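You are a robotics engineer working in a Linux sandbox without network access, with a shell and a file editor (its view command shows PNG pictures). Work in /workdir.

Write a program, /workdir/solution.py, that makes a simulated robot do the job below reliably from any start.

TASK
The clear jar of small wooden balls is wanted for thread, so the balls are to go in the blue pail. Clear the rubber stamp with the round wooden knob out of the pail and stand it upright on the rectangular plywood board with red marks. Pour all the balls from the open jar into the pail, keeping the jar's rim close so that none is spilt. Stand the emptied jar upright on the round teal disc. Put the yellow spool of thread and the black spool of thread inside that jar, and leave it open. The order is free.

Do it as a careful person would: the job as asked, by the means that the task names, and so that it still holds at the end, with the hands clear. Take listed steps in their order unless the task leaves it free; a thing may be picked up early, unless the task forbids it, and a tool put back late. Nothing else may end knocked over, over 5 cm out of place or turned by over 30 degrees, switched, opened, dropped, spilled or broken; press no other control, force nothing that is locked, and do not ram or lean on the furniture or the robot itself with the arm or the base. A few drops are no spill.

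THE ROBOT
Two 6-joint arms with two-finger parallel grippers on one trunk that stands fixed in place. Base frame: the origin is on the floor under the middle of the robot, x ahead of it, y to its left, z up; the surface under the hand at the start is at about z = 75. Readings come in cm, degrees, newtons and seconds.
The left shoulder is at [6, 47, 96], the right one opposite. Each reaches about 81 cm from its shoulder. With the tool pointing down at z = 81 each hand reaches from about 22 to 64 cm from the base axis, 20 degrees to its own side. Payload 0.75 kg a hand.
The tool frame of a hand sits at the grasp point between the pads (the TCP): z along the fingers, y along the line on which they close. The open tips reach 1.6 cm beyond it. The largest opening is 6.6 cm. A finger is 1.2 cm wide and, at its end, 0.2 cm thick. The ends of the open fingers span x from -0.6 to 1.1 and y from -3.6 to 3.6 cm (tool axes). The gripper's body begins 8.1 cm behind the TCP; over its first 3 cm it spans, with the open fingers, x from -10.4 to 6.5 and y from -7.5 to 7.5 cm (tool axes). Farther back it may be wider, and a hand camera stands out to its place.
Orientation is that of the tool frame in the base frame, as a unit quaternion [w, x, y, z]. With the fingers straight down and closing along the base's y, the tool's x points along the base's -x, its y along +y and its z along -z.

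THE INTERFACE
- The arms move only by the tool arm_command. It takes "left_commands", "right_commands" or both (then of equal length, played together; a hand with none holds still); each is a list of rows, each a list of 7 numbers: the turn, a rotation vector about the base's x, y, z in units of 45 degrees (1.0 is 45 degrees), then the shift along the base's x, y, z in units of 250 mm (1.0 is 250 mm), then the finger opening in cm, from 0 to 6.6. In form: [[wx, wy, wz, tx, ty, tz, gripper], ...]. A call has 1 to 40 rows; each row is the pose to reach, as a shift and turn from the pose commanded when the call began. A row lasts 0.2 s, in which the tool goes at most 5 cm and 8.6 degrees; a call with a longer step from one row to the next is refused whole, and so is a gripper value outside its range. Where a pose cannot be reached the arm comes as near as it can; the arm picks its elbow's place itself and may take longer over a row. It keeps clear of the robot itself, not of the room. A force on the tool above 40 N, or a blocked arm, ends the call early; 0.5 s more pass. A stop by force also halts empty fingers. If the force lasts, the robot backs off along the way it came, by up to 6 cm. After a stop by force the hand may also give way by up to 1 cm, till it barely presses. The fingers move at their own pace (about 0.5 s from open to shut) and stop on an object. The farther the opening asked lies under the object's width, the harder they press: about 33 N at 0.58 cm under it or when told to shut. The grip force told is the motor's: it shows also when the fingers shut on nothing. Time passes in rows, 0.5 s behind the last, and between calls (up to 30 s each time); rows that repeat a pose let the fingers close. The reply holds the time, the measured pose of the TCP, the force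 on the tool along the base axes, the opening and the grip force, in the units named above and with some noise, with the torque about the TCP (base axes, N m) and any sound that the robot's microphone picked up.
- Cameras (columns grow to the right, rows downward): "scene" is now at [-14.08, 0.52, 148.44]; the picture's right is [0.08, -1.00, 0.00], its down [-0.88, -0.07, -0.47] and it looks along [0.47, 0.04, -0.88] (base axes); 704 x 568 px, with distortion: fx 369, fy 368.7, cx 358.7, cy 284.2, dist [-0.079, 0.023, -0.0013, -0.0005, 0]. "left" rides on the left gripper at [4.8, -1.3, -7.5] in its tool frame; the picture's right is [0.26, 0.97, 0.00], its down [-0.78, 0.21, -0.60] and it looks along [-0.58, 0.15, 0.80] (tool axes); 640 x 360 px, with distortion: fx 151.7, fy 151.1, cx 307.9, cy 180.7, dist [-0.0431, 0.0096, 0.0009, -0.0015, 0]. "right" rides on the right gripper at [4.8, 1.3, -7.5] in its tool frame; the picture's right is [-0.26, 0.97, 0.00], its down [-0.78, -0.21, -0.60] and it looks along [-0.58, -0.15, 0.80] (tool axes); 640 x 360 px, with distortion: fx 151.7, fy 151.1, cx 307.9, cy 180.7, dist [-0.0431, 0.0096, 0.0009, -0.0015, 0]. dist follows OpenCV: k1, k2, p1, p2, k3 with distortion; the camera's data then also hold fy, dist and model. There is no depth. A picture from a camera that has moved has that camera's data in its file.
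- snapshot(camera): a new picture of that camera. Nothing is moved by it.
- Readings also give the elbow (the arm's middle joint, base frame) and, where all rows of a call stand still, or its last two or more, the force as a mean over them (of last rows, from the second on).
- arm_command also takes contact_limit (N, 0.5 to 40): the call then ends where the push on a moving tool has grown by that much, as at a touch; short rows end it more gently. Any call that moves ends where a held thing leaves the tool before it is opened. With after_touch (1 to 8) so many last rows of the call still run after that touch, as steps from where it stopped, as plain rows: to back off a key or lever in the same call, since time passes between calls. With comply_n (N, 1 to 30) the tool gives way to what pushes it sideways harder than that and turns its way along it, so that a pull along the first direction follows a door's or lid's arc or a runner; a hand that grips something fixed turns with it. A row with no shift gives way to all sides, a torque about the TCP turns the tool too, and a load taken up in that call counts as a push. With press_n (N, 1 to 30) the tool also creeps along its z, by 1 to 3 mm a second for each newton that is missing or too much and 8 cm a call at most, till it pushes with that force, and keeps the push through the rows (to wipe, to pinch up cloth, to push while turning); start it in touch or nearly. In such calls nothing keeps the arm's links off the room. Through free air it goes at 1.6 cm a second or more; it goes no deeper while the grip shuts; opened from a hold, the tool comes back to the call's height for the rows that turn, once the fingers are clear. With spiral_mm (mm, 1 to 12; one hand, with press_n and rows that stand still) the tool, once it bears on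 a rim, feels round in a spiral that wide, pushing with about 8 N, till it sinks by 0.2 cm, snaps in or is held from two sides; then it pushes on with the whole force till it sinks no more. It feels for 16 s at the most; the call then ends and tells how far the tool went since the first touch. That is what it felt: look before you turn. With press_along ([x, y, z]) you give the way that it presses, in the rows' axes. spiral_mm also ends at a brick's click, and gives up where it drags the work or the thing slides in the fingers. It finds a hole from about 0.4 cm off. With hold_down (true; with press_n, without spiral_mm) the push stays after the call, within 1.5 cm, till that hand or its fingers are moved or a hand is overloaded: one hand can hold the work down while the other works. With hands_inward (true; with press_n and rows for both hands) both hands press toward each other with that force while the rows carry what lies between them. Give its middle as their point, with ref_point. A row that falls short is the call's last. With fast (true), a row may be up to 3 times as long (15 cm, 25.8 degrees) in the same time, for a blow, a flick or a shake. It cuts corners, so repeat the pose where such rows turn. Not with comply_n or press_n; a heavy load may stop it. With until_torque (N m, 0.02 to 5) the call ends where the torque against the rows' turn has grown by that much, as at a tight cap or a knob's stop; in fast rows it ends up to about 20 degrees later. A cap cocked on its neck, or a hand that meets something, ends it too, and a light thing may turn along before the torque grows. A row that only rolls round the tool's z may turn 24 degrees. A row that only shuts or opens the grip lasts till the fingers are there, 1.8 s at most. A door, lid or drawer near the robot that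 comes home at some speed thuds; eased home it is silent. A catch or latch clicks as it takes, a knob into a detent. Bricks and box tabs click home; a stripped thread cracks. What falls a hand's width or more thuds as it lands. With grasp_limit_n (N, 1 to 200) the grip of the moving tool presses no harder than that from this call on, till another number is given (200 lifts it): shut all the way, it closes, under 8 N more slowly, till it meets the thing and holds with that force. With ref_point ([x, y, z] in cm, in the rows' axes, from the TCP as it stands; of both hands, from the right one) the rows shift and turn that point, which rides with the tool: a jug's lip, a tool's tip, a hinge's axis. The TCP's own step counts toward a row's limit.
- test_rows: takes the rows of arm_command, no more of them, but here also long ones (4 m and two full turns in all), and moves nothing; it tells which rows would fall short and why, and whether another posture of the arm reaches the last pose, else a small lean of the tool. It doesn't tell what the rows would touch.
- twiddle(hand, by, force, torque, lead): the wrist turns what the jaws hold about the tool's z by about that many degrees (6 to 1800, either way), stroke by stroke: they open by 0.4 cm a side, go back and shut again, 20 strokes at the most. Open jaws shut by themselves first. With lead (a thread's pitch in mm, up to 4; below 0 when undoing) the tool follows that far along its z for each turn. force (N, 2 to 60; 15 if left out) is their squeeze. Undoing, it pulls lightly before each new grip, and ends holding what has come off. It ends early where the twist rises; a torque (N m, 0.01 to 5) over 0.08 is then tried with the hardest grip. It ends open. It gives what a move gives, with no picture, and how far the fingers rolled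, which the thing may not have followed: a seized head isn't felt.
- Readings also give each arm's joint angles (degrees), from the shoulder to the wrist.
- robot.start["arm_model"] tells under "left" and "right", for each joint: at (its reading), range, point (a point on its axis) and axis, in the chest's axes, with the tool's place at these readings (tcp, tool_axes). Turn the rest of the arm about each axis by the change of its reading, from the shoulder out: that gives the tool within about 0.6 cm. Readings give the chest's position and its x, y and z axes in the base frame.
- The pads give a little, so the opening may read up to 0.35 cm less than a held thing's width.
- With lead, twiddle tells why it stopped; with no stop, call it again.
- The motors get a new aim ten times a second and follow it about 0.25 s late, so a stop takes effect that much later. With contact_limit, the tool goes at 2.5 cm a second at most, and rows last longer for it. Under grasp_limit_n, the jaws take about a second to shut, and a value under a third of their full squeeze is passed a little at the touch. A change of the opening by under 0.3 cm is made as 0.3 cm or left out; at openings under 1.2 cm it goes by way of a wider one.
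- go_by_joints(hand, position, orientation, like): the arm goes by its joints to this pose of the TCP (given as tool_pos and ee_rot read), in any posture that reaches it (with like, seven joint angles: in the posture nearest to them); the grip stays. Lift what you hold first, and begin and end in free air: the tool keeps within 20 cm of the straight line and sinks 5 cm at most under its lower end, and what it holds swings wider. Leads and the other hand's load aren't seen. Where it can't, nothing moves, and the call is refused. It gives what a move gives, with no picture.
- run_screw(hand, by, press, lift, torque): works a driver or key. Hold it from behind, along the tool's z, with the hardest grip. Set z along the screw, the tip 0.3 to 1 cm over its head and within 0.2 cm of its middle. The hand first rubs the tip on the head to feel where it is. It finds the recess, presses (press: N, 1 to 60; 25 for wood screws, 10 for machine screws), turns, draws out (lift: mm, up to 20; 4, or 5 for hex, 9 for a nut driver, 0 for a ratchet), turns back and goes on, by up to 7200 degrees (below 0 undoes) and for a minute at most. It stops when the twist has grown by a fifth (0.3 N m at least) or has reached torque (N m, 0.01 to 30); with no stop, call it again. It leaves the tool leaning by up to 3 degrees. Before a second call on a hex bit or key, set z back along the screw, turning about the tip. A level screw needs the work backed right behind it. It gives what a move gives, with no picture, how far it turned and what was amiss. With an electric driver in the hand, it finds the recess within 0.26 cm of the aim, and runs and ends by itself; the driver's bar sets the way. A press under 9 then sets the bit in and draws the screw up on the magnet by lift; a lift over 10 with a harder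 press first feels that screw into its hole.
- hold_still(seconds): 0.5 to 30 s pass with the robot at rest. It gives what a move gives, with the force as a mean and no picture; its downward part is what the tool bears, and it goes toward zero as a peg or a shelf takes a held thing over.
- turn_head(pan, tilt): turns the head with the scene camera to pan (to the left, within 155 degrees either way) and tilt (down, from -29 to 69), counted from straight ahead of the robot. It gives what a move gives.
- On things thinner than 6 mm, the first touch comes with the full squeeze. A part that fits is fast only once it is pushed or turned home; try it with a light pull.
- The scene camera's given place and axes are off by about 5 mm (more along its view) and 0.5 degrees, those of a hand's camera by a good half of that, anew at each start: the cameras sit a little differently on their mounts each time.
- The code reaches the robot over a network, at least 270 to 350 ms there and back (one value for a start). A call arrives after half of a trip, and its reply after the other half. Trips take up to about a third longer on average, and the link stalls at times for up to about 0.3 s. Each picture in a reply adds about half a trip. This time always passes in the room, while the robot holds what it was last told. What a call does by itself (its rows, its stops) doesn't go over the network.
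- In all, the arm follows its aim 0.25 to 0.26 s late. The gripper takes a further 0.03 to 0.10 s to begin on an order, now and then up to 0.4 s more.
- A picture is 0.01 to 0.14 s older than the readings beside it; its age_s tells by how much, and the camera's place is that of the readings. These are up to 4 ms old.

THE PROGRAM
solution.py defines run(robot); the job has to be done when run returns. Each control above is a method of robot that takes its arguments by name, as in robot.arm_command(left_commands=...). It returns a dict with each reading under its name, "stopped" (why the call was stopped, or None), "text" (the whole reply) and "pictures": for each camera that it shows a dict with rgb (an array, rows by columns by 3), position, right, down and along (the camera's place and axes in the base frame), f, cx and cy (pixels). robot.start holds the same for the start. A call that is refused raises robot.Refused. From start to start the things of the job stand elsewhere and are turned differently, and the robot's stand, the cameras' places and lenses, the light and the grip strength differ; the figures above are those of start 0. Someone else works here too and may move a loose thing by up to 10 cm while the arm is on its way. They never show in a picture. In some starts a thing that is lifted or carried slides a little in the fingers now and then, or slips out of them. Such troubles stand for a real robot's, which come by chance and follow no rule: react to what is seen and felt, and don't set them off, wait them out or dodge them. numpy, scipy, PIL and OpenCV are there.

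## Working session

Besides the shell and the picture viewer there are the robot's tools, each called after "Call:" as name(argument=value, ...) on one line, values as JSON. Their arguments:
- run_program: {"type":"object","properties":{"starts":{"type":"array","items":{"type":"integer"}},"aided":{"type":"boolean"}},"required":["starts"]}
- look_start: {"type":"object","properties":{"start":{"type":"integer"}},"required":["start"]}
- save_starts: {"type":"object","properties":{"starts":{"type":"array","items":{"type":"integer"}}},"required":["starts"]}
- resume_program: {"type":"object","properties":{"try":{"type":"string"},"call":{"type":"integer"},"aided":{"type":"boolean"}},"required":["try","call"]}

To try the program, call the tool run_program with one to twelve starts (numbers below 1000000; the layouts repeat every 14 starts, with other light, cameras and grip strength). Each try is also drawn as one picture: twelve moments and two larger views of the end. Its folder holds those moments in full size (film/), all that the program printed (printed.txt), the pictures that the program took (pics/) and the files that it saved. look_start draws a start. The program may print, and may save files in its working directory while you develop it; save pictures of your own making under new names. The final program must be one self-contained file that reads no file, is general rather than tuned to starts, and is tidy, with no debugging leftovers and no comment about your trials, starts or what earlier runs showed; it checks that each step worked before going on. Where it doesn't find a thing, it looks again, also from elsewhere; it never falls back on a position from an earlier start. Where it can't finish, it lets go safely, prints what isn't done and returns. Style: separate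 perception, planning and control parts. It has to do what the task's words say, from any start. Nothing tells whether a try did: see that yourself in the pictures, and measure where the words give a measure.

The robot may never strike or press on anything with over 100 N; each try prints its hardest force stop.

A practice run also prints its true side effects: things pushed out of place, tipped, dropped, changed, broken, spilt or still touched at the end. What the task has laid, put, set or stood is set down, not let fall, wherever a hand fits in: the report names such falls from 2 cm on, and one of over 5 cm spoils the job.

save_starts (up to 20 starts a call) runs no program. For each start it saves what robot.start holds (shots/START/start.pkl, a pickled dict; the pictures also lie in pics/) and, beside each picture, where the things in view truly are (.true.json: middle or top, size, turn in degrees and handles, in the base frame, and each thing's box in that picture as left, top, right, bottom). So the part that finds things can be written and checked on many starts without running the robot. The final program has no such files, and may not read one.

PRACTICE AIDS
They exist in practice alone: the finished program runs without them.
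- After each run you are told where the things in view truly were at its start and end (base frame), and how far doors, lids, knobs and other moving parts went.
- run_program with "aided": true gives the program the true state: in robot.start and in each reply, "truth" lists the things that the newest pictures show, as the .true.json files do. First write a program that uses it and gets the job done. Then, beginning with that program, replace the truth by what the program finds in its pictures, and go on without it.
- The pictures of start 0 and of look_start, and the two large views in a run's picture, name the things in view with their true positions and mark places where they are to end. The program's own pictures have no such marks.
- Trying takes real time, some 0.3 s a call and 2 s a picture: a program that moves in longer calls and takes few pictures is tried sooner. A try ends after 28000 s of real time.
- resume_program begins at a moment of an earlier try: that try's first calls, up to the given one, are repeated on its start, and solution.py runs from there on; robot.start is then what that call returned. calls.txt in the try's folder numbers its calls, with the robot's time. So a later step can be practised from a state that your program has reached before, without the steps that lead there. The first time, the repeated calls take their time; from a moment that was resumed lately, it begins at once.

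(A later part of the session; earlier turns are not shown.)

```bash
cd /workdir && wc -l src/*.py && cat src/a_common.py && cat src/e_job.py
```

```text
  190 src/a_common.py
  525 src/b_perception.py
  295 src/c_planning.py
  229 src/d_control.py
  429 src/e_job.py
 1668 total
"""Empty the jar of wooden balls into the pail and keep the two thread spools in it.

Lengths are in cm and angles in degrees unless noted. Places are given in the frame in which
the head camera sees the table; each hand finds its own pose in that frame from its camera.
"""
from collections import namedtuple
from itertools import chain

import cv2
import numpy as np
from scipy.ndimage import gaussian_filter1d
from scipy.optimize import least_squares
from scipy.spatial.transform import Rotation

# Sizes of the things.
TABLE = 75.0
PAIL_RADIUS, PAIL_FOOT_RADIUS, PAIL_HEIGHT, PAIL_FLOOR = 9.55, 7.7, 17.0, 0.4
STAMP_BLOCK, STAMP_HEIGHT, KNOB_RADIUS, KNOB_HEIGHT = 1.85, 7.8, 1.55, 6.2
BOARD_LENGTH, BOARD_WIDTH, BOARD_HEIGHT = 16.0, 8.0, 0.6
DISC_RADIUS, DISC_HEIGHT = 4.5, 0.5
JAR_RADIUS, JAR_SHOULDER, JAR_HEIGHT, NECK_RADIUS, MOUTH_RADIUS = 2.88, 6.3, 8.0, 2.5, 2.28
SPOOL_RADIUS, SPOOL_HEIGHT, THREAD_RADIUS = 1.4, 4.3, 1.25
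RIM = TABLE + PAIL_HEIGHT
SPOOLS = ("yellow", "black")

# The gripper, in tool axes.
OPEN = 6.6
TIP = 1.6
PAD_X = 0.3

UP = np.array([0.0, 0.0, 1.0])


class Setback(Exception):
    """A step did not go as planned; it can be tried again after a new look."""


class Slip(Setback):
    """A thing has left the fingers above this place."""

    def __init__(self, name, place):
        super().__init__(f"the {label(name)} slipped out of the fingers")
        self.name, self.place = name, place


def label(name):
    return f"{name} spool" if name in SPOOLS else name


# ======================================================================================
# Geometry
# ======================================================================================

class Pose(namedtuple("Pose", "p R")):
    """A frame: origin p, and axes as the columns of R."""

    def to_world(self, points):
        return np.asarray(points, float) @ self.R.T + self.p

    def to_local(self, points):
        return (np.asarray(points, float) - self.p) @ self.R

    def carry(self, other):
        return Pose(self.to_world(other.p), self.R @ other.R)

    def inverse(self):
        return Pose(-self.p @ self.R, self.R.T)

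    def shifted(self, shift):
        return Pose(self.p + shift, self.R)

    def blend(self, other, share):
        return Pose(self.p + share * (other.p - self.p),
                    turn(share * turn_of(other.R @ self.R.T)) @ self.R)


def turn(vector):
    """Rotation matrix of a rotation vector in radians."""
    return cv2.Rodrigues(np.asarray(vector, float))[0]


def turn_of(matrix):
    return Rotation.from_matrix(matrix).as_rotvec()


def unit(vector):
    return vector / np.maximum(np.linalg.norm(vector, axis=-1, keepdims=True), 1e-9)


def square_to(direction):
    """Two unit vectors at right angles to a direction and to each other."""
    first = unit(np.cross(direction, [0.8, 0.6, 0.1]))
    return np.array([first, np.cross(direction, first)])


def at_height(place, z):
    return np.array([place[0], place[1], z])


def flat_distance(a, b):
    return float(np.hypot(a[0] - b[0], a[1] - b[1]))


def spaced(places, distance):
    """The places in their order, without those that are close to an earlier one."""
    earlier = []
    for place in places:
        if all(flat_distance(place, other) > distance for other in earlier):
            earlier.append(place)
            yield place


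def ring(radius, z=0.0, count=12, span=(0, 360)):
    angles = np.radians(span[0] + (span[1] - span[0]) * (np.arange(count) + 0.5) / count)
    return np.column_stack([radius * np.cos(angles), radius * np.sin(angles), np.full(count, z)])


def lattice(*axes):
    return np.stack(np.meshgrid(*axes, indexing="ij"), -1).reshape(-1, len(axes))


def lathe(*profile):
    """Points on a round body whose profile is given as pairs of radius and height."""
    return np.vstack([ring(radius, z, 32) for radius, z in profile])


def finger_points(opening, length=9.5, step=1.0):
    """Edges of the two wedge-shaped fingers, in tool axes."""
    points = []
    for back in np.arange(0.0, length + 1e-6, step):
        half = 0.55 + 0.28 * min(back, 7.0)
        for out in (0.05 * back, 0.1 + 0.39 * min(back, 6.6)):
            points += [(PAD_X + a * half, b * (opening / 2 + out), TIP - back)
                       for a in (-1, 0, 1) for b in (-1, 1)]
    return np.array(points)


# A thing in its own frame, which has z up from its foot: the radius and height of the space it takes,
# and its convex parts.
Body = namedtuple("Body", "radius height parts")
BODIES = {
    "stamp": Body(3.5, STAMP_HEIGHT, [
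        np.vstack([lattice([-1.55, 1.55], [-2.85, 2.85], [0.45, STAMP_BLOCK]),
                   lattice([-1.35, 1.35], [-3.05, 3.05], [0.45, STAMP_BLOCK]),
                   lattice([-1.4, 1.4], [-2.85, 2.85], [0.0])]),
        lathe((0.75, 3.7), (1.3, 5.2), *[(KNOB_RADIUS * np.cos(a), KNOB_HEIGHT + KNOB_RADIUS * np.sin(a))
                                         for a in np.radians(np.arange(-20, 91, 10))])]),
    "jar": Body(JAR_RADIUS, JAR_HEIGHT,
                [lathe((JAR_RADIUS, 0.0), (JAR_RADIUS, JAR_SHOULDER), (NECK_RADIUS, JAR_HEIGHT))]),
    **dict.fromkeys(SPOOLS, Body(SPOOL_RADIUS, SPOOL_HEIGHT, [
        lathe((radius, low), (radius, high)) for radius, low, high in
        ((SPOOL_RADIUS, 0.0, 0.35), (THREAD_RADIUS, 0.65, 3.65), (SPOOL_RADIUS, 3.95, SPOOL_HEIGHT))]))}

# How a thing can come to rest, as the tilt of its axis and its roll about that axis.
RESTS = [UPRIGHT, ON_SIDE, ON_END] = [(0, 0), (90, 0), (109, 90)]
LEANING = [(tilt, roll) for tilt in (50, 70, 125) for roll in (0, 90)]


def standing(foot, heading=0.0):
    return Pose(np.asarray(foot, float), turn(np.radians(heading) * UP))


def resting(name, place, heading, rest):
    """The frame of a thing that has tipped toward the heading and has its middle over the place."""
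    tilt, roll = np.radians(rest)
    thing = Pose(np.zeros(3), turn(np.radians(heading) * UP) @ turn([0, tilt, 0]) @ turn(roll * UP))
    return thing.shifted(place - place_of(name, thing))


def place_of(name, thing):
    """The point of a thing's support that lies under its middle."""
    body = BODIES[name]
    return at_height(thing.to_world(body.height / 2 * UP), thing.to_world(np.vstack(body.parts))[:, 2].min())


def rest_of(thing):
    return round(np.degrees(np.arccos(min(thing.R[2, 2], 1)))), 90 * int(abs(thing.R[2, 1]) > 0.5)


def is_upright(thing):
    return thing.R[2, 2] > 0.9


def direction_of(vector):
    return np.degrees(np.arctan2(vector[1], vector[0]))


def heading_of(pose):
    """The direction of a tool that closes sideways."""
    return direction_of(np.cross(pose.R[:, 1], UP))

# ======================================================================================
# The job
# ======================================================================================

STAMP_GRIPS = grips("stamp", DOWN, (81, 76, 70, 62), KNOB_HEIGHT, PINCH_DEPTH)
JAR_GRIPS = grips("jar", AHEAD, (30, 35, 40), 4.7, -0.5)
SPOOL_PITCHES, SPOOL_OVERLAP = (90, 82, 74, 66, 58), 0.9
STAMP_OPENING, SPOOL_OPENING = 5.4, 4.8

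# The fingertips stay this far above the jar's rim: in its mouth they have no room to open.
ABOVE_MOUTH = 0.15

# How far off the middle the stamp may stand on the board, and the jar on the disc.
ON_BOARD, ON_DISC = 2.2, 1.8

GOALS = {"stamp": "standing the stamp on the board", "balls": "pouring the balls into the pail",
         "jar": "standing the jar on the disc",
         **{name: f"putting the {label(name)} in the jar" for name in SPOOLS}}
ATTEMPTS = 12


class Job:
    def __init__(self, robot):
        self.robot = robot
        self.arms = self.left, self.right = Arm(robot, "left"), Arm(robot, "right")
        self.things, self.seen, self.done = {}, set(), set()
        self.survey, self.poured = None, False
        self.tries = dict.fromkeys(GOALS, 0)
        robot.turn_head(pan=0, tilt=50)

    # Looking.

    def head_view(self):
        view = View(self.robot.snapshot(camera="scene")["pictures"]["scene"])
        view.table = table_colour(view) if self.survey is None else self.survey.table
        return view

    def find(self, name, view):
        """Note where a thing is; False if it does not show in this view."""
        if name in SPOOLS:
            place = next(iter(self.spool_places(name, view)), None)
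        elif name == "jar":
            place = find_clear_jar(view, self.things["jar"], 12.0) if self.poured else find_full_jar(view)
        else:
            place = {"pail": find_pail, "board": find_board, "disc": find_disc}[name](view)
        if place is None and name == "board" and name in self.things:
            place = fit_board(view, self.things[name])
        if place is None:
            return False
        self.things[name] = place
        self.seen.add(name)
        if name == "jar" and "balls" in self.done:
            self.done |= {spool for spool in SPOOLS if thread_area(view, place, spool) > 0.5}
            note("thread", [thread_area(view, place, spool) for spool in SPOOLS])
        return True

    def spool_places(self, name, view):
        """Where a view shows something like this spool outside the jar, the likeliest first."""
        return [place for place in (find_spool(view, name), *find_threads(view, name)) if place is not None
                and not ("jar" in self.seen and flat_distance(place, self.things["jar"]) < 4.2)]

    def look_around(self):
        """Survey the table with both hands out of the way, and strike off what no longer holds."""
        for arm in self.arms:
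            arm.park(self.things)
        self.survey, self.seen = self.head_view(), set()
        held = {arm.held.name for arm in self.arms if arm.held}
        for name in ("pail", "board", "disc", "jar", *SPOOLS):
            if name in SPOOLS and name in self.done:
                self.things.pop(name, None)
            elif name not in held:
                self.find(name, self.survey)
        if "stamp" in self.done and flat_distance(self.things["stamp"], self.things["board"]) > ON_BOARD + 1:
            self.done.remove("stamp")
        self.done.discard("jar")
        if "balls" in self.done and "jar" not in held:
            if flat_distance(self.need("jar"), self.things["disc"]) < ON_DISC:
                self.things["jar"][2] = TABLE + DISC_HEIGHT
                self.done.add("jar")
        note("things", {k: v[:2].round(1).tolist() for k, v in self.things.items()}, "unseen", set(self.things) - set(self.seen), sorted(self.done))

    def look_down(self, arm, point, distance, steepest=72, heading=None):
        """A hand's view of a point from above; None if the hand cannot get there."""
        heading = bearing(arm, point) if heading is None else heading
        route = plan_view(arm, point, heading, steepest, distance, self.things)
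        if route is None:
            return None
        arm.move(*route)
        return arm.look(self.survey)

    def sweep(self, arm):
        """A hand's views of its half of the table from one place after another."""
        arm.bend_wrist(DOWN, self.things)
        for y in (-34, -16, 2):
            view = self.look_down(arm, np.array([42.0, y if arm is self.right else -y, TABLE]), 38, 58)
            if view is not None:
                yield view

    def need(self, name):
        """The place of a thing; if the survey does not show it, a hand looks for it."""
        if name not in self.seen:
            arm = self.left if self.right.held or (name == "board" and not self.left.held) else self.right
            found = any(self.find(name, view) for view in self.sweep(arm))
            arm.park(self.things)
            if not found:
                raise Setback(f"the {label(name)} is not to be seen")
        return self.things[name]

    def check_unmoved(self, name):
        before = self.things[name]
        if not self.find(name, self.head_view()) or flat_distance(before, self.things[name]) > 1.2:
            raise Setback(f"the {name} is no longer where it was")

    def pail_under(self, arm, view):
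        """The pail's foot as the hand above it sees it."""
        rim = find_rim(view, self.things["pail"], 6.0)
        note("rim", rim, view.score, self.things["pail"])
        if rim is None or flat_distance(rim, self.things["pail"]) > 5.5:
            raise Setback("the pail is no longer where it was")
        return arm.level(view, rim, RIM) - PAIL_HEIGHT * UP

    def support(self, place):
        """The place at the height of what lies under it."""
        for name, radius, height in (("pail", PAIL_FOOT_RADIUS, PAIL_FLOOR), ("disc", DISC_RADIUS, DISC_HEIGHT),
                                     ("board", BOARD_WIDTH / 2, BOARD_HEIGHT)):
            if name in self.things and flat_distance(place, self.things[name]) < radius:
                return at_height(place, TABLE + height)
        return at_height(place, TABLE)

    def sight(self, arm, view, name, near, reach, rests):
        """The frame of the stamp or a spool as a hand sees it from above; None if it is not there."""
        if name in SPOOLS and rests == [UPRIGHT]:
            flange = find_flange(view, near + SPOOL_HEIGHT * UP, reach)
            thing = flange and standing(ranged(view, flange) - SPOOL_HEIGHT * UP)
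        else:
            thing = find_body(view, name, near, reach, rests)
        note("sight", name, round(float(view.score), 2), getattr(view, "scores", ""), thing and (place_of(name, thing), round(direction_of(thing.R[:, 2])), rest_of(thing)))
        if thing is None:
            return None
        place = place_of(name, thing)
        self.things[name] = arm.level(view, place, self.support(place)[2])
        return thing.shifted(self.things[name] - place)

    # Taking things from above.

    def take(self, arm, grip, thing, opening, heights):
        """Close in on a thing from above, looking again at each height, then pinch and lift it."""
        name, place = grip.name, place_of(grip.name, thing)
        arm.opening = opening
        if flat_distance(arm.pose.p, grip.at(thing).p) > 12 or abs(turn_of(arm.pose.R.T @ grip.at(thing).R)).max() > 0.3:
            arm.travel(grip.at(thing).shifted((heights[0] + 2) * UP), self.things)
        for height, reach, survey in zip(heights, (2.5, 1.5), (self.survey if name in SPOOLS else None, None)):
            arm.settle(grip.at(thing).shifted(height * UP), 0.5)
            seen = self.sight(arm, arm.look(survey), name, place, reach, [rest_of(thing)])
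            if seen is None or abs(seen.R[:, 2] @ thing.R[:, 2]) < 0.95:
                raise Setback(f"the {label(name)} is no longer where it was")
            thing, place = thing.shifted(self.things[name] - place), self.things[name]
        arm.settle(grip.at(thing))
        arm.grasp(grip, thing, (2.0 if is_upright(thing) else 1.2, 3.5))
        del self.things[name]
        arm.withdraw()

    def raise_up(self, arm, name, thing):
        """Stand a tipped thing up, or first lay it where there is room for that."""
        others = without(self.things, name)
        grip, goal = (rest_of(thing) in RESTS and plan_righting(arm, name, thing, others)
                      or plan_relaying(arm, name, thing, find_free_places(self.survey), others))
        note("raise", place_of(name, goal), is_upright(goal), heading_of(grip.at(thing)) - bearing(arm, thing.p), pitch_of(grip.at(thing)), grip.load.inverse().p)
        self.take(arm, grip, thing, PINCH_OPENING, (8.0, 3.2))
        arm.travel(retreat_from(arm.held.at(goal)), self.things)
        arm.set_down(arm.held.at(goal))
        self.things[name] = place_of(name, goal)

    # The stamp.

    def clear_stamp(self):
        """Bring the stamp one step nearer to standing on the board, or see that it does."""
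        arm = self.left
        self.need("pail")
        self.need("board")
        if not arm.held:
            stamp, view = self.seek_stamp()
            if not is_upright(stamp):
                self.raise_up(arm, "stamp", stamp)
                return
            if self.is_on_board(stamp, view):
                self.done.add("stamp")
                return
            others = without(self.things, "stamp")
            grip = choose_grip(arm, STAMP_GRIPS, STAMP_OPENING, (stamp.p, others))
            self.take(arm, grip, plan_reach(arm, grip, stamp.p, STAMP_OPENING, others), STAMP_OPENING, (9.0, 3.2))
        self.stand_stamp()

    def seek_stamp(self):
        """Look for the stamp where it was last, in the pail, on the board and then round about."""
        arm, pail = self.left, self.things["pail"]
        last = self.things.get("stamp", pail)
        first = pail if flat_distance(last, pail) < PAIL_RADIUS else last
        arm.opening = OPEN
        for place in spaced([first, pail, self.things["board"], *(last + ring(12.0, count=6))], 6.0):
            distance, rests = (28, RESTS + LEANING) if place is pail else (21, RESTS)
            view = self.look_down(arm, at_height(place, TABLE + KNOB_HEIGHT), distance)
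            if view is not None:
                if place is pail:
                    place = self.things["pail"] = self.pail_under(arm, view)
                stamp = self.sight(arm, view, "stamp", self.support(place), 7.0, rests)
                if stamp is not None:
                    return stamp, view
        raise Setback("the stamp is not to be seen")

    def is_on_board(self, stamp, view):
        """Compare stamp and board in one picture, and note the stamp's place if it is right."""
        board = self.things["board"]
        seen = fit_board(view, board) if flat_distance(stamp.p, board) < 5 else None
        offset = stamp.p - (board if seen is None else seen)
        note("board", seen, board, offset)
        if flat_distance(offset, (0, 0)) > ON_BOARD:
            return False
        self.things["stamp"] = board + offset
        return True

    def stand_stamp(self):
        arm = self.left
        goal = plan_reach(arm, arm.held, self.things["board"], OPEN, self.things)
        arm.travel(arm.held.at(goal).shifted(11 * UP), self.things)
        arm.look(self.survey)
        self.check_unmoved("board")
        self.things["stamp"] = at_height(arm.set_down(arm.held.at(goal)).p, goal.p[2])

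    # The jar.

    def empty_jar(self):
        self.need("pail")
        self.need("disc")
        if not self.right.held:
            self.take_jar(self.support(self.need("jar")))
        if "balls" not in self.done:
            self.pour()
        self.stand_jar()

    def take_jar(self, foot):
        arm, others = self.right, without(self.things, "jar")
        grip = choose_grip(arm, JAR_GRIPS, OPEN, (foot, others), (self.things["disc"], others))
        jar = plan_reach(arm, grip, foot, OPEN, others)
        back = -grip.at(jar).R[:, 2]
        arm.opening = OPEN
        arm.bend_wrist(AHEAD, self.things)
        arm.travel(grip.at(jar).shifted(10 * back + 3 * UP), self.things)
        for reach, survey, distance in ((3.0, self.survey, 7.0), (1.2, None, 3.8), (0.8, None, 2.6)):
            view = arm.look(survey)
            foot = find_clear_jar(view, jar.p, reach)
            note("jar", foot, view.score)
            if foot is None:
                raise Setback("the jar is no longer where it was")
            jar = Pose(foot, jar.R)
            arm.settle(grip.at(jar).shifted(distance * back), distance / 20)
        arm.settle(grip.at(jar))
        arm.grasp(grip, jar, (2 * JAR_RADIUS - 0.8, 2 * JAR_RADIUS + 0.4))
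        del self.things["jar"]
        arm.withdraw()

    def pour(self):
        arm = self.right
        tilting, pouring = plan_pour(arm, arm.held, self.things["pail"])
        arm.travel(tilting[0], self.things)
        try:
            arm.move(*tilting[1:])
            shift = self.pail_under(arm, arm.look()) - self.things["pail"]
            self.tip_out([pose.shifted(shift) for pose in pouring])
        finally:
            if arm.held:
                arm.move(*[pose.shifted(2 * UP) for pose in tilting[::-1]])

    def tip_out(self, poses):
        """Turn the jar over till it is empty; balls that lodge at its shoulder are shaken out."""
        arm = self.right
        self.poured = True
        arm.move(poses[0], pace=0.7)
        arm.move(*poses[1:-1], pace=0.5)
        for _ in range(4):
            arm.move(poses[-2], poses[-3].shifted(2 * UP), pace=0.5)
            left = ball_area(arm.look(), arm.load())
            note("balls", left)
            if left < 0.12:
                self.done.add("balls")
                break
            arm.move(*poses[-2:], pace=0.5)
            arm.move(*[Pose(poses[-1].p, poses[-1].R @ turn(roll * UP)) for roll in (-0.2, 0.0) * 3])
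        arm.move(*[pose.shifted(2 * UP) for pose in poses[1::-1]])
        if "balls" not in self.done:
            raise Setback("balls stay in the jar")

    def stand_jar(self):
        arm = self.right
        goal = plan_reach(arm, arm.held, self.things["disc"], OPEN, self.things)
        pose = arm.held.at(goal)
        arm.travel(pose.shifted(-9 * pose.R[:, 2] + 2 * UP), self.things)
        disc = find_disc(arm.look(self.survey), around(goal.p, 3))
        note("disc", disc, goal.p)
        self.check_unmoved("disc")
        if disc is not None:
            pose = pose.shifted((disc - goal.p) / 2)
        arm.move(pose.shifted(5.5 * UP))
        arm.set_down(pose)
        self.things["jar"] = goal.p.copy()

    # The spools.

    def stow(self, name):
        arm = self.right
        arm.bend_wrist(DOWN, self.things)
        if not arm.held:
            spool = self.seek_spool(name)
            if not is_upright(spool):
                self.raise_up(arm, name, spool)
                return
            others = without(self.things, name)
            candidates = grips(name, DOWN, SPOOL_PITCHES, SPOOL_HEIGHT, TIP - SPOOL_OVERLAP)
            grip = choose_grip(arm, candidates, SPOOL_OPENING, (spool.p, others),
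                               (self.things["jar"] + 6 * UP, without(others, "jar")))
            self.take(arm, grip, plan_reach(arm, grip, spool.p, SPOOL_OPENING, others), SPOOL_OPENING, (8.0, 2.3))
        self.put_in_jar()

    def seek_spool(self, name):
        """Look closely at each place where the survey, or else the hand, shows something like the spool."""
        arm = self.right
        arm.opening = OPEN
        overviews = chain([self.survey], self.sweep(arm))
        for place in spaced((place for view in overviews for place in self.spool_places(name, view)), 2.5):
            view = self.look_down(arm, place + 2 * UP, 18)
            spool = view and self.sight(arm, view, name, self.support(place), 3.5, [UPRIGHT, ON_SIDE])
            if spool is not None:
                return spool
        raise Setback(f"the {label(name)} is not to be seen")

    def sight_jar(self, view, near, reach):
        """Foot of the jar in the view of the hand that carries a spool."""
        if view is None:
            raise Setback("the hand cannot get over the jar")
        view.hide(self.right.pose.to_world(self.right.held.outline()))
        jar = find_clear_jar(view, near, reach)
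        note("jar", jar, view.score, near)
        if jar is None:
            raise Setback("the jar is no longer where it was")
        return jar

    def put_in_jar(self):
        arm, grip, jar = self.right, self.right.held, self.things["jar"]
        heading = heading_of(plan_reach(arm, grip, jar + 6 * UP, 3.5, without(self.things, "jar")))
        jar = self.sight_jar(self.look_down(arm, jar + 4 * UP, 21, 70, heading), jar, 3.0)
        arm.settle(grip.at(standing(jar + (JAR_HEIGHT + 2.0) * UP, heading)), 0.6)
        jar = self.sight_jar(arm.look(self.survey), jar, 1.0)
        pose = grip.at(standing(jar + (JAR_HEIGHT + 0.6) * UP, heading))
        arm.settle(pose, 0.25)
        tips = pose.to_world([PAD_X, 0, TIP])[2]
        rests = arm.sink(pose.shifted((jar[2] + JAR_HEIGHT + ABOVE_MOUTH - tips) * UP), 1.5)
        note("rests", rests, arm.pose.p)
        arm.release(arm.width + 0.6)
        arm.withdraw()

    # Carrying on till all is done.

    def next_step(self):
        """What to do next, as the name of the thing and the task; None when all is done."""
        if "stamp" not in self.done:
            return "stamp", self.clear_stamp
        if "jar" not in self.done:
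            return "jar", self.empty_jar
        left = [name for name in SPOOLS if name not in self.done]
        if left:
            name = self.right.held.name if self.right.held else min(left, key=lambda name: self.tries[name] // 4)
            return name, lambda: self.stow(name)
        return None

    def work(self):
        for _ in range(3 * ATTEMPTS):
            try:
                self.look_around()
                step = self.next_step()
                if step is None or self.tries[step[0]] >= ATTEMPTS:
                    return
                name, task = step
                self.tries[name] += 1
                self.lay_down(lambda arm: arm.held.name != name)
                task()
            except (Setback, self.robot.Refused) as setback:
                self.recover(setback)

    def lay_down(self, condition):
        """Put back what a hand holds, if the condition applies to that hand."""
        for arm in self.arms:
            if arm.held and condition(arm):
                name = arm.held.name
                self.things[name] = self.support(place_of(name, arm.put_back(self.things)))

    def recover(self, setback):
        """Note what went wrong, put back what is badly held and get the hands clear."""
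        for _ in range(3):
            print(f"Setback: {setback}.")
            if isinstance(setback, Slip):
                self.things[setback.name] = self.support(setback.place)
            try:
                self.lay_down(lambda arm: arm.slid or not is_upright(arm.taken_at.carry(arm.held.load)))
                for arm in self.arms:
                    if arm.pose.p[2] < RIM - 4:
                        arm.withdraw()
                return
            except (Setback, self.robot.Refused) as another:
                setback = another

    def finish(self):
        """Let go of everything, take the hands away and tell what is not done."""
        for _ in range(3):
            try:
                self.lay_down(lambda arm: True)
                for arm in self.arms:
                    arm.park(self.things)
                break
            except (Setback, self.robot.Refused) as setback:
                self.recover(setback)
        undone = [text for name, text in GOALS.items() if name not in self.done]
        print("Not done: " + "; ".join(undone) + "." if undone else "The job is done.")


def run(robot):
    job = Job(robot)
    job.work()
    job.finish()
```

```bash
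cd /workdir && cat src/c_planning.py
```

```text
# ======================================================================================
# Planning
# ======================================================================================

SHOULDERS = {"left": np.array([6.0, 47.0, 96.0]), "right": np.array([6.0, -47.0, 96.0])}
UPPER_ARM, UPPER_ARM_BEND, FOREARM, HAND_LENGTH = 30.59, np.radians(11.24), 30.0, 19.98
JOINT_RANGES = np.array([(-175, 175), (-104, 70), (34, 178), (-175, 175), (-105, 126), (-175, 175)])

# The wrist is bent one way to reach down and the other way to reach ahead.
DOWN, AHEAD = 1, -1

# The gap that the hand keeps on its way from place to place.
AMPLE = 2.5

# The back of the table holds tall things that are no part of the job.
CLUTTER_FROM, CLUTTER_TOP = 63.0, 93.0

# Roll and pitch of the tool while pouring; the dip keeps the gripper's body above the pail's rim.
TILTING = ((0, 5), (45, 15), (75, 25), (100, 30))
POURING = ((125, 30), (150, 25), (165, 14), (172, 2), (176, -10))
POUR_ROOM = 3.2

# Where a tipped thing can be pinched, in its own frame, and along which of its axes the fingers close.
TOPS = {"stamp": KNOB_HEIGHT, **dict.fromkeys(SPOOLS, SPOOL_HEIGHT - SPOOL_RADIUS)}
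PINCHES = {"stamp": [*[((0, 0, KNOB_HEIGHT), axis) for axis in (0, 1)],
                     *[((0, y, STAMP_BLOCK / 2), axis) for y in (-2.3, 2.3) for axis in (0, 2)]],
           **dict.fromkeys(SPOOLS, [((0, 0, SPOOL_HEIGHT / 2), 1)])}
PINCH_DEPTH, PINCH_OPENING = 0.9, 6.0


class Grip(namedtuple("Grip", "name wrist load")):
    """A way to hold a thing; load is the thing's frame in tool axes."""

    def at(self, thing):
        """The tool's pose when the thing has this frame."""
        return thing.carry(self.load.inverse())

    def outline(self):
        body = BODIES[self.name]
        return self.load.to_world(np.vstack([ring(body.radius, z) for z in np.linspace(0, body.height, 5)]))


def grips(name, wrist, pitches, height, depth):
    """Grips that put the point at this height on an upright thing's axis this far along the fingers."""
    return [Grip(name, wrist, pinching(height * UP, 0, pitch, depth).inverse()) for pitch in pitches]


def pinching(point, heading, pitch, depth):
    axes = tool_axes(heading, pitch)
    return Pose(point - axes @ [PAD_X, 0, depth], axes)


def tool_axes(heading, pitch, roll=0.0):
    """Fingers toward the heading, pitched below the level, closing sideways unless rolled."""
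    return (turn(np.radians(heading) * UP) @ turn([0, np.radians(90 + pitch), 0])
            @ turn(np.radians(roll) * UP))


def pitch_of(pose):
    return np.degrees(np.arctan2(-pose.R[2, 2], -pose.R[2, 0]))


def bearing(arm, place):
    offset = place - SHOULDERS[arm.hand]
    return np.degrees(np.arctan2(offset[1], offset[0]))


def hand_points(opening):
    """The outline of fingers, rail, camera bracket, hand camera and wrist, in tool axes."""
    return np.vstack([
        finger_points(opening, step=1.35),
        lattice([-1.8, 1.8], np.linspace(-7.5, 7.5, 11), [-8.1, -10.3]),
        lattice([-4.0, 2.8], np.linspace(-3, 3, 5), [-8.1, -10.3]),
        lattice(np.linspace(-10.6, -5.0, 5), np.linspace(-2.9, 2.9, 5), [-9.5]),
        lattice([-11.7], np.linspace(-2.9, 2.9, 5), [-11.0, -12.4, -13.7]),
        lattice([4.3, 6.5], np.linspace(-2.5, 2.5, 4), [-7.1, -9.3]),
        *[ring(3.5, z) for z in np.arange(-24.0, -11.0, 2.0)]])


def joint_angles(arm, wrist, pose):
    """The six joint angles for a tool pose; a pose out of reach gives the stretched arm."""
    pose = arm.as_read(pose)
    reach = pose.p - HAND_LENGTH * pose.R[:, 2] - SHOULDERS[arm.hand]
    length = np.clip(np.linalg.norm(reach), 1.0, UPPER_ARM + FOREARM - 0.01)
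    yaw, lean = np.arctan2(reach[1], reach[0]), np.arctan2(np.hypot(*reach[:2]), reach[2])
    upper = lean - np.arccos((UPPER_ARM ** 2 + length ** 2 - FOREARM ** 2) / (2 * UPPER_ARM * length))
    fore = lean + np.arccos((FOREARM ** 2 + length ** 2 - UPPER_ARM ** 2) / (2 * FOREARM * length))
    rest = (turn(yaw * UP) @ turn([0, fore, 0])).T @ pose.R
    side = 1 if arm.hand == "right" else -1
    return np.degrees([side * yaw, upper - UPPER_ARM_BEND, fore - upper + UPPER_ARM_BEND,
                       side * np.arctan2(wrist * rest[1, 2], wrist * rest[0, 2]),
                       wrist * np.arccos(np.clip(rest[2, 2], -1, 1)),
                       side * np.arctan2(wrist * rest[2, 1], -wrist * rest[2, 0])])


def steps(poses, length=3.0, angle=6.0):
    """The way through these poses in short steps, without the first pose."""
    path = []
    for start, end in zip(poses, poses[1:]):
        count = int(np.ceil(max(np.linalg.norm(end.p - start.p) / length, 1e-3,
                                np.degrees(np.linalg.norm(turn_of(end.R @ start.R.T))) / angle)))
        path += [start.blend(end, (k + 1) / count) for k in range(count)]
    return path


def ease(arm, wrist, path):
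    """Degrees that the joints keep from their limits, from a straight wrist and from a flip."""
    angles = np.array([joint_angles(arm, wrist, pose) for pose in path])
    return min((angles - JOINT_RANGES[:, 0]).min(), (JOINT_RANGES[:, 1] - angles).min(),
               np.abs(angles[:, 4]).min() - 12, 60 - np.abs(np.diff(angles, axis=0)).max(initial=0))


def room(outline, path, things):
    """The least gap along a path between points that ride on the tool and the things."""
    points = np.array([pose.to_world(outline) for pose in path])
    gap = min(points[..., 2].min() - TABLE,
              np.maximum(CLUTTER_FROM - points[..., 0], points[..., 2] - CLUTTER_TOP).min())
    for name, foot in things.items():
        out, up = np.linalg.norm((points - foot)[..., :2], axis=-1), points[..., 2] - foot[2]
        if name == "pail":
            off = out - np.interp(up, [0, PAIL_HEIGHT], [PAIL_FOOT_RADIUS, PAIL_RADIUS])
            side = np.sign([[flat_distance(pose.p, foot) - PAIL_RADIUS] for pose in path])
            beside = np.where([[pose.p[2] < RIM] for pose in path], side * off, np.abs(off))
            gap = min(gap, np.where(up < PAIL_HEIGHT, beside, np.hypot(off, up - PAIL_HEIGHT)).min())
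        elif name in BODIES:
            gap = min(gap, np.hypot(np.maximum(out - BODIES[name].radius, 0),
                                    np.maximum(up - BODIES[name].height, 0)).min())
    return gap


def without(things, *names):
    return {name: place for name, place in things.items() if name not in names}


def retreat_from(pose):
    """The pose straight above from which the hand is free to turn, even out of the pail."""
    return Pose(at_height(pose.p, max(pose.p[2] + 5, RIM - 3)), pose.R)


def merit_of(arm, wrist, outline, path, things, least):
    """How well a path suits the arm and the room around it; below zero it is too tight."""
    gap = room(outline, path, things)
    spare = ease(arm, wrist, path) if gap >= least else -1
    return 1 + min(gap, 2.0) + min(spare, 8) / 16 + min(spare, 24) / 60 if spare >= 0 else -1.0


def best_reach(arm, grip, place, opening, things):
    """Merit and frame of the best heading for the grip on a thing that stands at this place."""
    outline, options = hand_points(opening), []
    for swing in range(-140, 141, 10):
        thing = standing(place, bearing(arm, place) + swing)
        pose = grip.at(thing)
        back = [pose.shifted(-8 * pose.R[:, 2])] if grip.wrist == AHEAD else []
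        path = [*back, pose, *steps([pose, retreat_from(pose)])]
        options.append((merit_of(arm, grip.wrist, outline, path, things, 0.4) - abs(swing) / 150, thing))
    return max(options, key=lambda option: option[0])


def plan_reach(arm, grip, place, opening, things):
    merit, thing = best_reach(arm, grip, place, opening, things)
    if merit < 0:
        raise Setback(f"there is no room for the hand with the {label(grip.name)}")
    return thing


def choose_grip(arm, candidates, opening, *sites):
    """The grip that suits all sites (place, things around it); earlier candidates are preferred."""
    scores = [min(best_reach(arm, grip, place, opening, things)[0] for place, things in sites)
              - 0.15 * rank for rank, grip in enumerate(candidates)]
    return candidates[int(np.argmax(scores))]


def plan_route(arm, wrist, outline, start, goal, things):
    """Up, across at the lowest height that clears everything, and down; None if there is no way.

    Up there the fingers are raised as far as the joints need it. Failing that, the way is a slope.
    """
    steepest, (low, high) = max(pitch_of(start), pitch_of(goal)), sorted([start.p[2], goal.p[2]])
    at_ends = ease(arm, wrist, [start]), ease(arm, wrist, [goal])
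    for needed in np.minimum([6.0, 0.5], min(at_ends) - 0.5):
        for height in np.r_[high + np.arange(0, 32, 2), np.arange(high - 3, low - 3, -3)]:
            for pitch in steepest - np.arange(0, 42, 3):
                across = [Pose(at_height(end.p, max(height, end.p[2])),
                               tool_axes(heading_of(end), min(pitch_of(end), pitch))) for end in (start, goal)]
                if room(outline, across[:1] + steps(across), things) < AMPLE:
                    break
                if ease(arm, wrist, steps([start, *across, goal])) >= needed:
                    return across + [goal]
    return None


def low_hand_points():
    """The hand without its fingertips, which come close to the support of a lying thing."""
    points = hand_points(PINCH_OPENING)
    return points[points[:, 2] < TIP - 2]


def plan_righting(arm, name, thing, things):
    """For a thing that lies on its support: a grip near its top and the frame to stand it in, or None."""
    options = []
    for spin, lying, raised in ((0, 130, 40), (180, 45, 135)):
        heading = direction_of(thing.R[:, 2]) + spin
        start = pinching(thing.to_world(TOPS[name] * UP), heading, lying, PINCH_DEPTH)
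        grip = Grip(name, DOWN, start.inverse().carry(thing))
        goal = Pose(start.p, tool_axes(heading, raised)).carry(grip.load)
        goal = goal.shifted(place_of(name, thing) - place_of(name, goal))
        end = grip.at(goal)
        path = [start, *steps([start, retreat_from(start), retreat_from(end), end])]
        options.append((merit_of(arm, DOWN, low_hand_points(), path, things, 1.2), (grip, goal)))
    merit, plan = max(options, key=lambda option: option[0])
    return plan if merit > 2.5 else None


def plan_pinches(arm, name, thing, things):
    """Grips from above on a tipped thing, the best first; the closing fingers draw it to their middle."""
    outline, options = low_hand_points(), []

    def option(point, heading, skew, pitch, aside):
        pose = pinching(point, heading + skew, pitch, PINCH_DEPTH)
        pose = pose.shifted(aside * pose.R[:, 1])
        merit = merit_of(arm, DOWN, outline, [pose, *steps([pose, retreat_from(pose)])], things, -0.3)
        return merit - abs(skew) / 100 - abs(aside) / 4, pose

    variants = lattice((0, -15, 15, -30, 30), (90, 80, 70, 64, 58, 52), (0, -0.5, 0.5, -1, 1))
    for site, axis in PINCHES[name]:
        if abs(thing.R[2, axis]) < 0.4 and site[1] * thing.R[2, 1] > -1:
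            for heading in direction_of(thing.R[:, axis]) + np.array([-90, 90]):
                options.append(max((option(thing.to_world(site), heading, *variant) for variant in variants),
                                   key=lambda option: option[0]))
    return [Grip(name, DOWN, pose.inverse().carry(thing))
            for merit, pose in sorted(options, key=lambda option: -option[0]) if merit >= 0]


def plan_relaying(arm, name, thing, free_places, things):
    """A grip on a tipped thing, and a frame to lay it down in from which it can be stood up."""
    places = sorted(free_places, key=lambda place: abs(flat_distance(place, SHOULDERS[arm.hand]) - 36))[:24:2]
    centred = thing.shifted(-place_of(name, thing))
    for grip in plan_pinches(arm, name, thing, things):
        outline = np.vstack([hand_points(PINCH_OPENING), grip.outline()])
        start = retreat_from(grip.at(thing))
        if not plan_route(arm, DOWN, outline, start, arm.parking(DOWN), things):
            continue
        for place in places:
            for heading in bearing(arm, place) + np.array([90, -90, 70, -70, 110, -110]):
                goal = standing(place, heading - direction_of(thing.R[:, 2])).carry(centred)
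                end = grip.at(goal)
                if (merit_of(arm, DOWN, low_hand_points(), [end, retreat_from(end)], things, 1.2) > 2.5
                        and all(plan_righting(arm, name, resting(name, place, heading + skew, ON_SIDE), things)
                                for skew in (0, -15, 15))
                        and plan_route(arm, DOWN, outline, start, retreat_from(end), things)):
                    return grip, goal
    raise Setback(f"the {label(name)} lies where the hand cannot stand it up")


def plan_view(arm, point, heading, steepest, distance, things):
    """The way to a pose whose camera sees a point just clear of the fingers; None if there is none."""
    outline = arm.outline()
    for farther, swing, pitch in lattice((0, 4), (0, -30, 30, -60, 60), range(steepest, 40, -4)):
        axes = tool_axes(heading + swing, pitch)
        pose = Pose(point - axes @ (arm.mount.p + [0, 0, distance + farther]), axes)
        if ease(arm, DOWN, [pose]) > 12 and room(outline, [pose, retreat_from(pose)], things) > 1.5:
            return plan_route(arm, DOWN, outline, arm.pose, pose, things)
    return None


def plan_pour(arm, grip, pail):
    """Tool poses that turn the jar over, its lip as near the pail's middle and rim as the hand allows.

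    Till the balls are about to roll, the whole hand stays above the rim.
    """
    mouth = grip.load.to_world(ring(MOUTH_RADIUS, JAR_HEIGHT, 24))
    outline = np.vstack([hand_points(2 * JAR_RADIUS), grip.outline()])
    lips = sorted(lattice(np.arange(-5.0, -1.9, 0.5), [0], RIM + np.arange(1, 18, 0.5)),
                  key=lambda lip: lip[2] - lip[0])

    def pouring(roll, pitch, above):
        axes = tool_axes(0, pitch, roll)
        lowest = min(mouth @ axes.T, key=lambda point: point[2])
        for lip in lips:
            pose = Pose(lip - lowest, axes)
            if room(outline, [pose], {"pail": TABLE * UP}) >= POUR_ROOM:
                break
        return pose.shifted(above * max(RIM + POUR_ROOM - pose.to_world(outline)[:, 2].min(), 0) * UP)

    local = ([pouring(*turns, True) for turns in TILTING] + [pouring(*turns, False) for turns in POURING])
    options = []
    for swing in range(-50, 51, 10):
        frame = Pose(at_height(pail, 0), turn(np.radians(bearing(arm, pail) + swing) * UP))
        poses = [frame.carry(pose) for pose in local]
        options.append((min(ease(arm, AHEAD, poses[:1] + steps(poses)), 12) - abs(swing) / 20, poses))
    score, poses = max(options, key=lambda option: option[0])
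    if score < -2:
        raise Setback("the arm cannot turn the jar over the pail")
    return poses[:len(TILTING)], poses[len(TILTING):]
```

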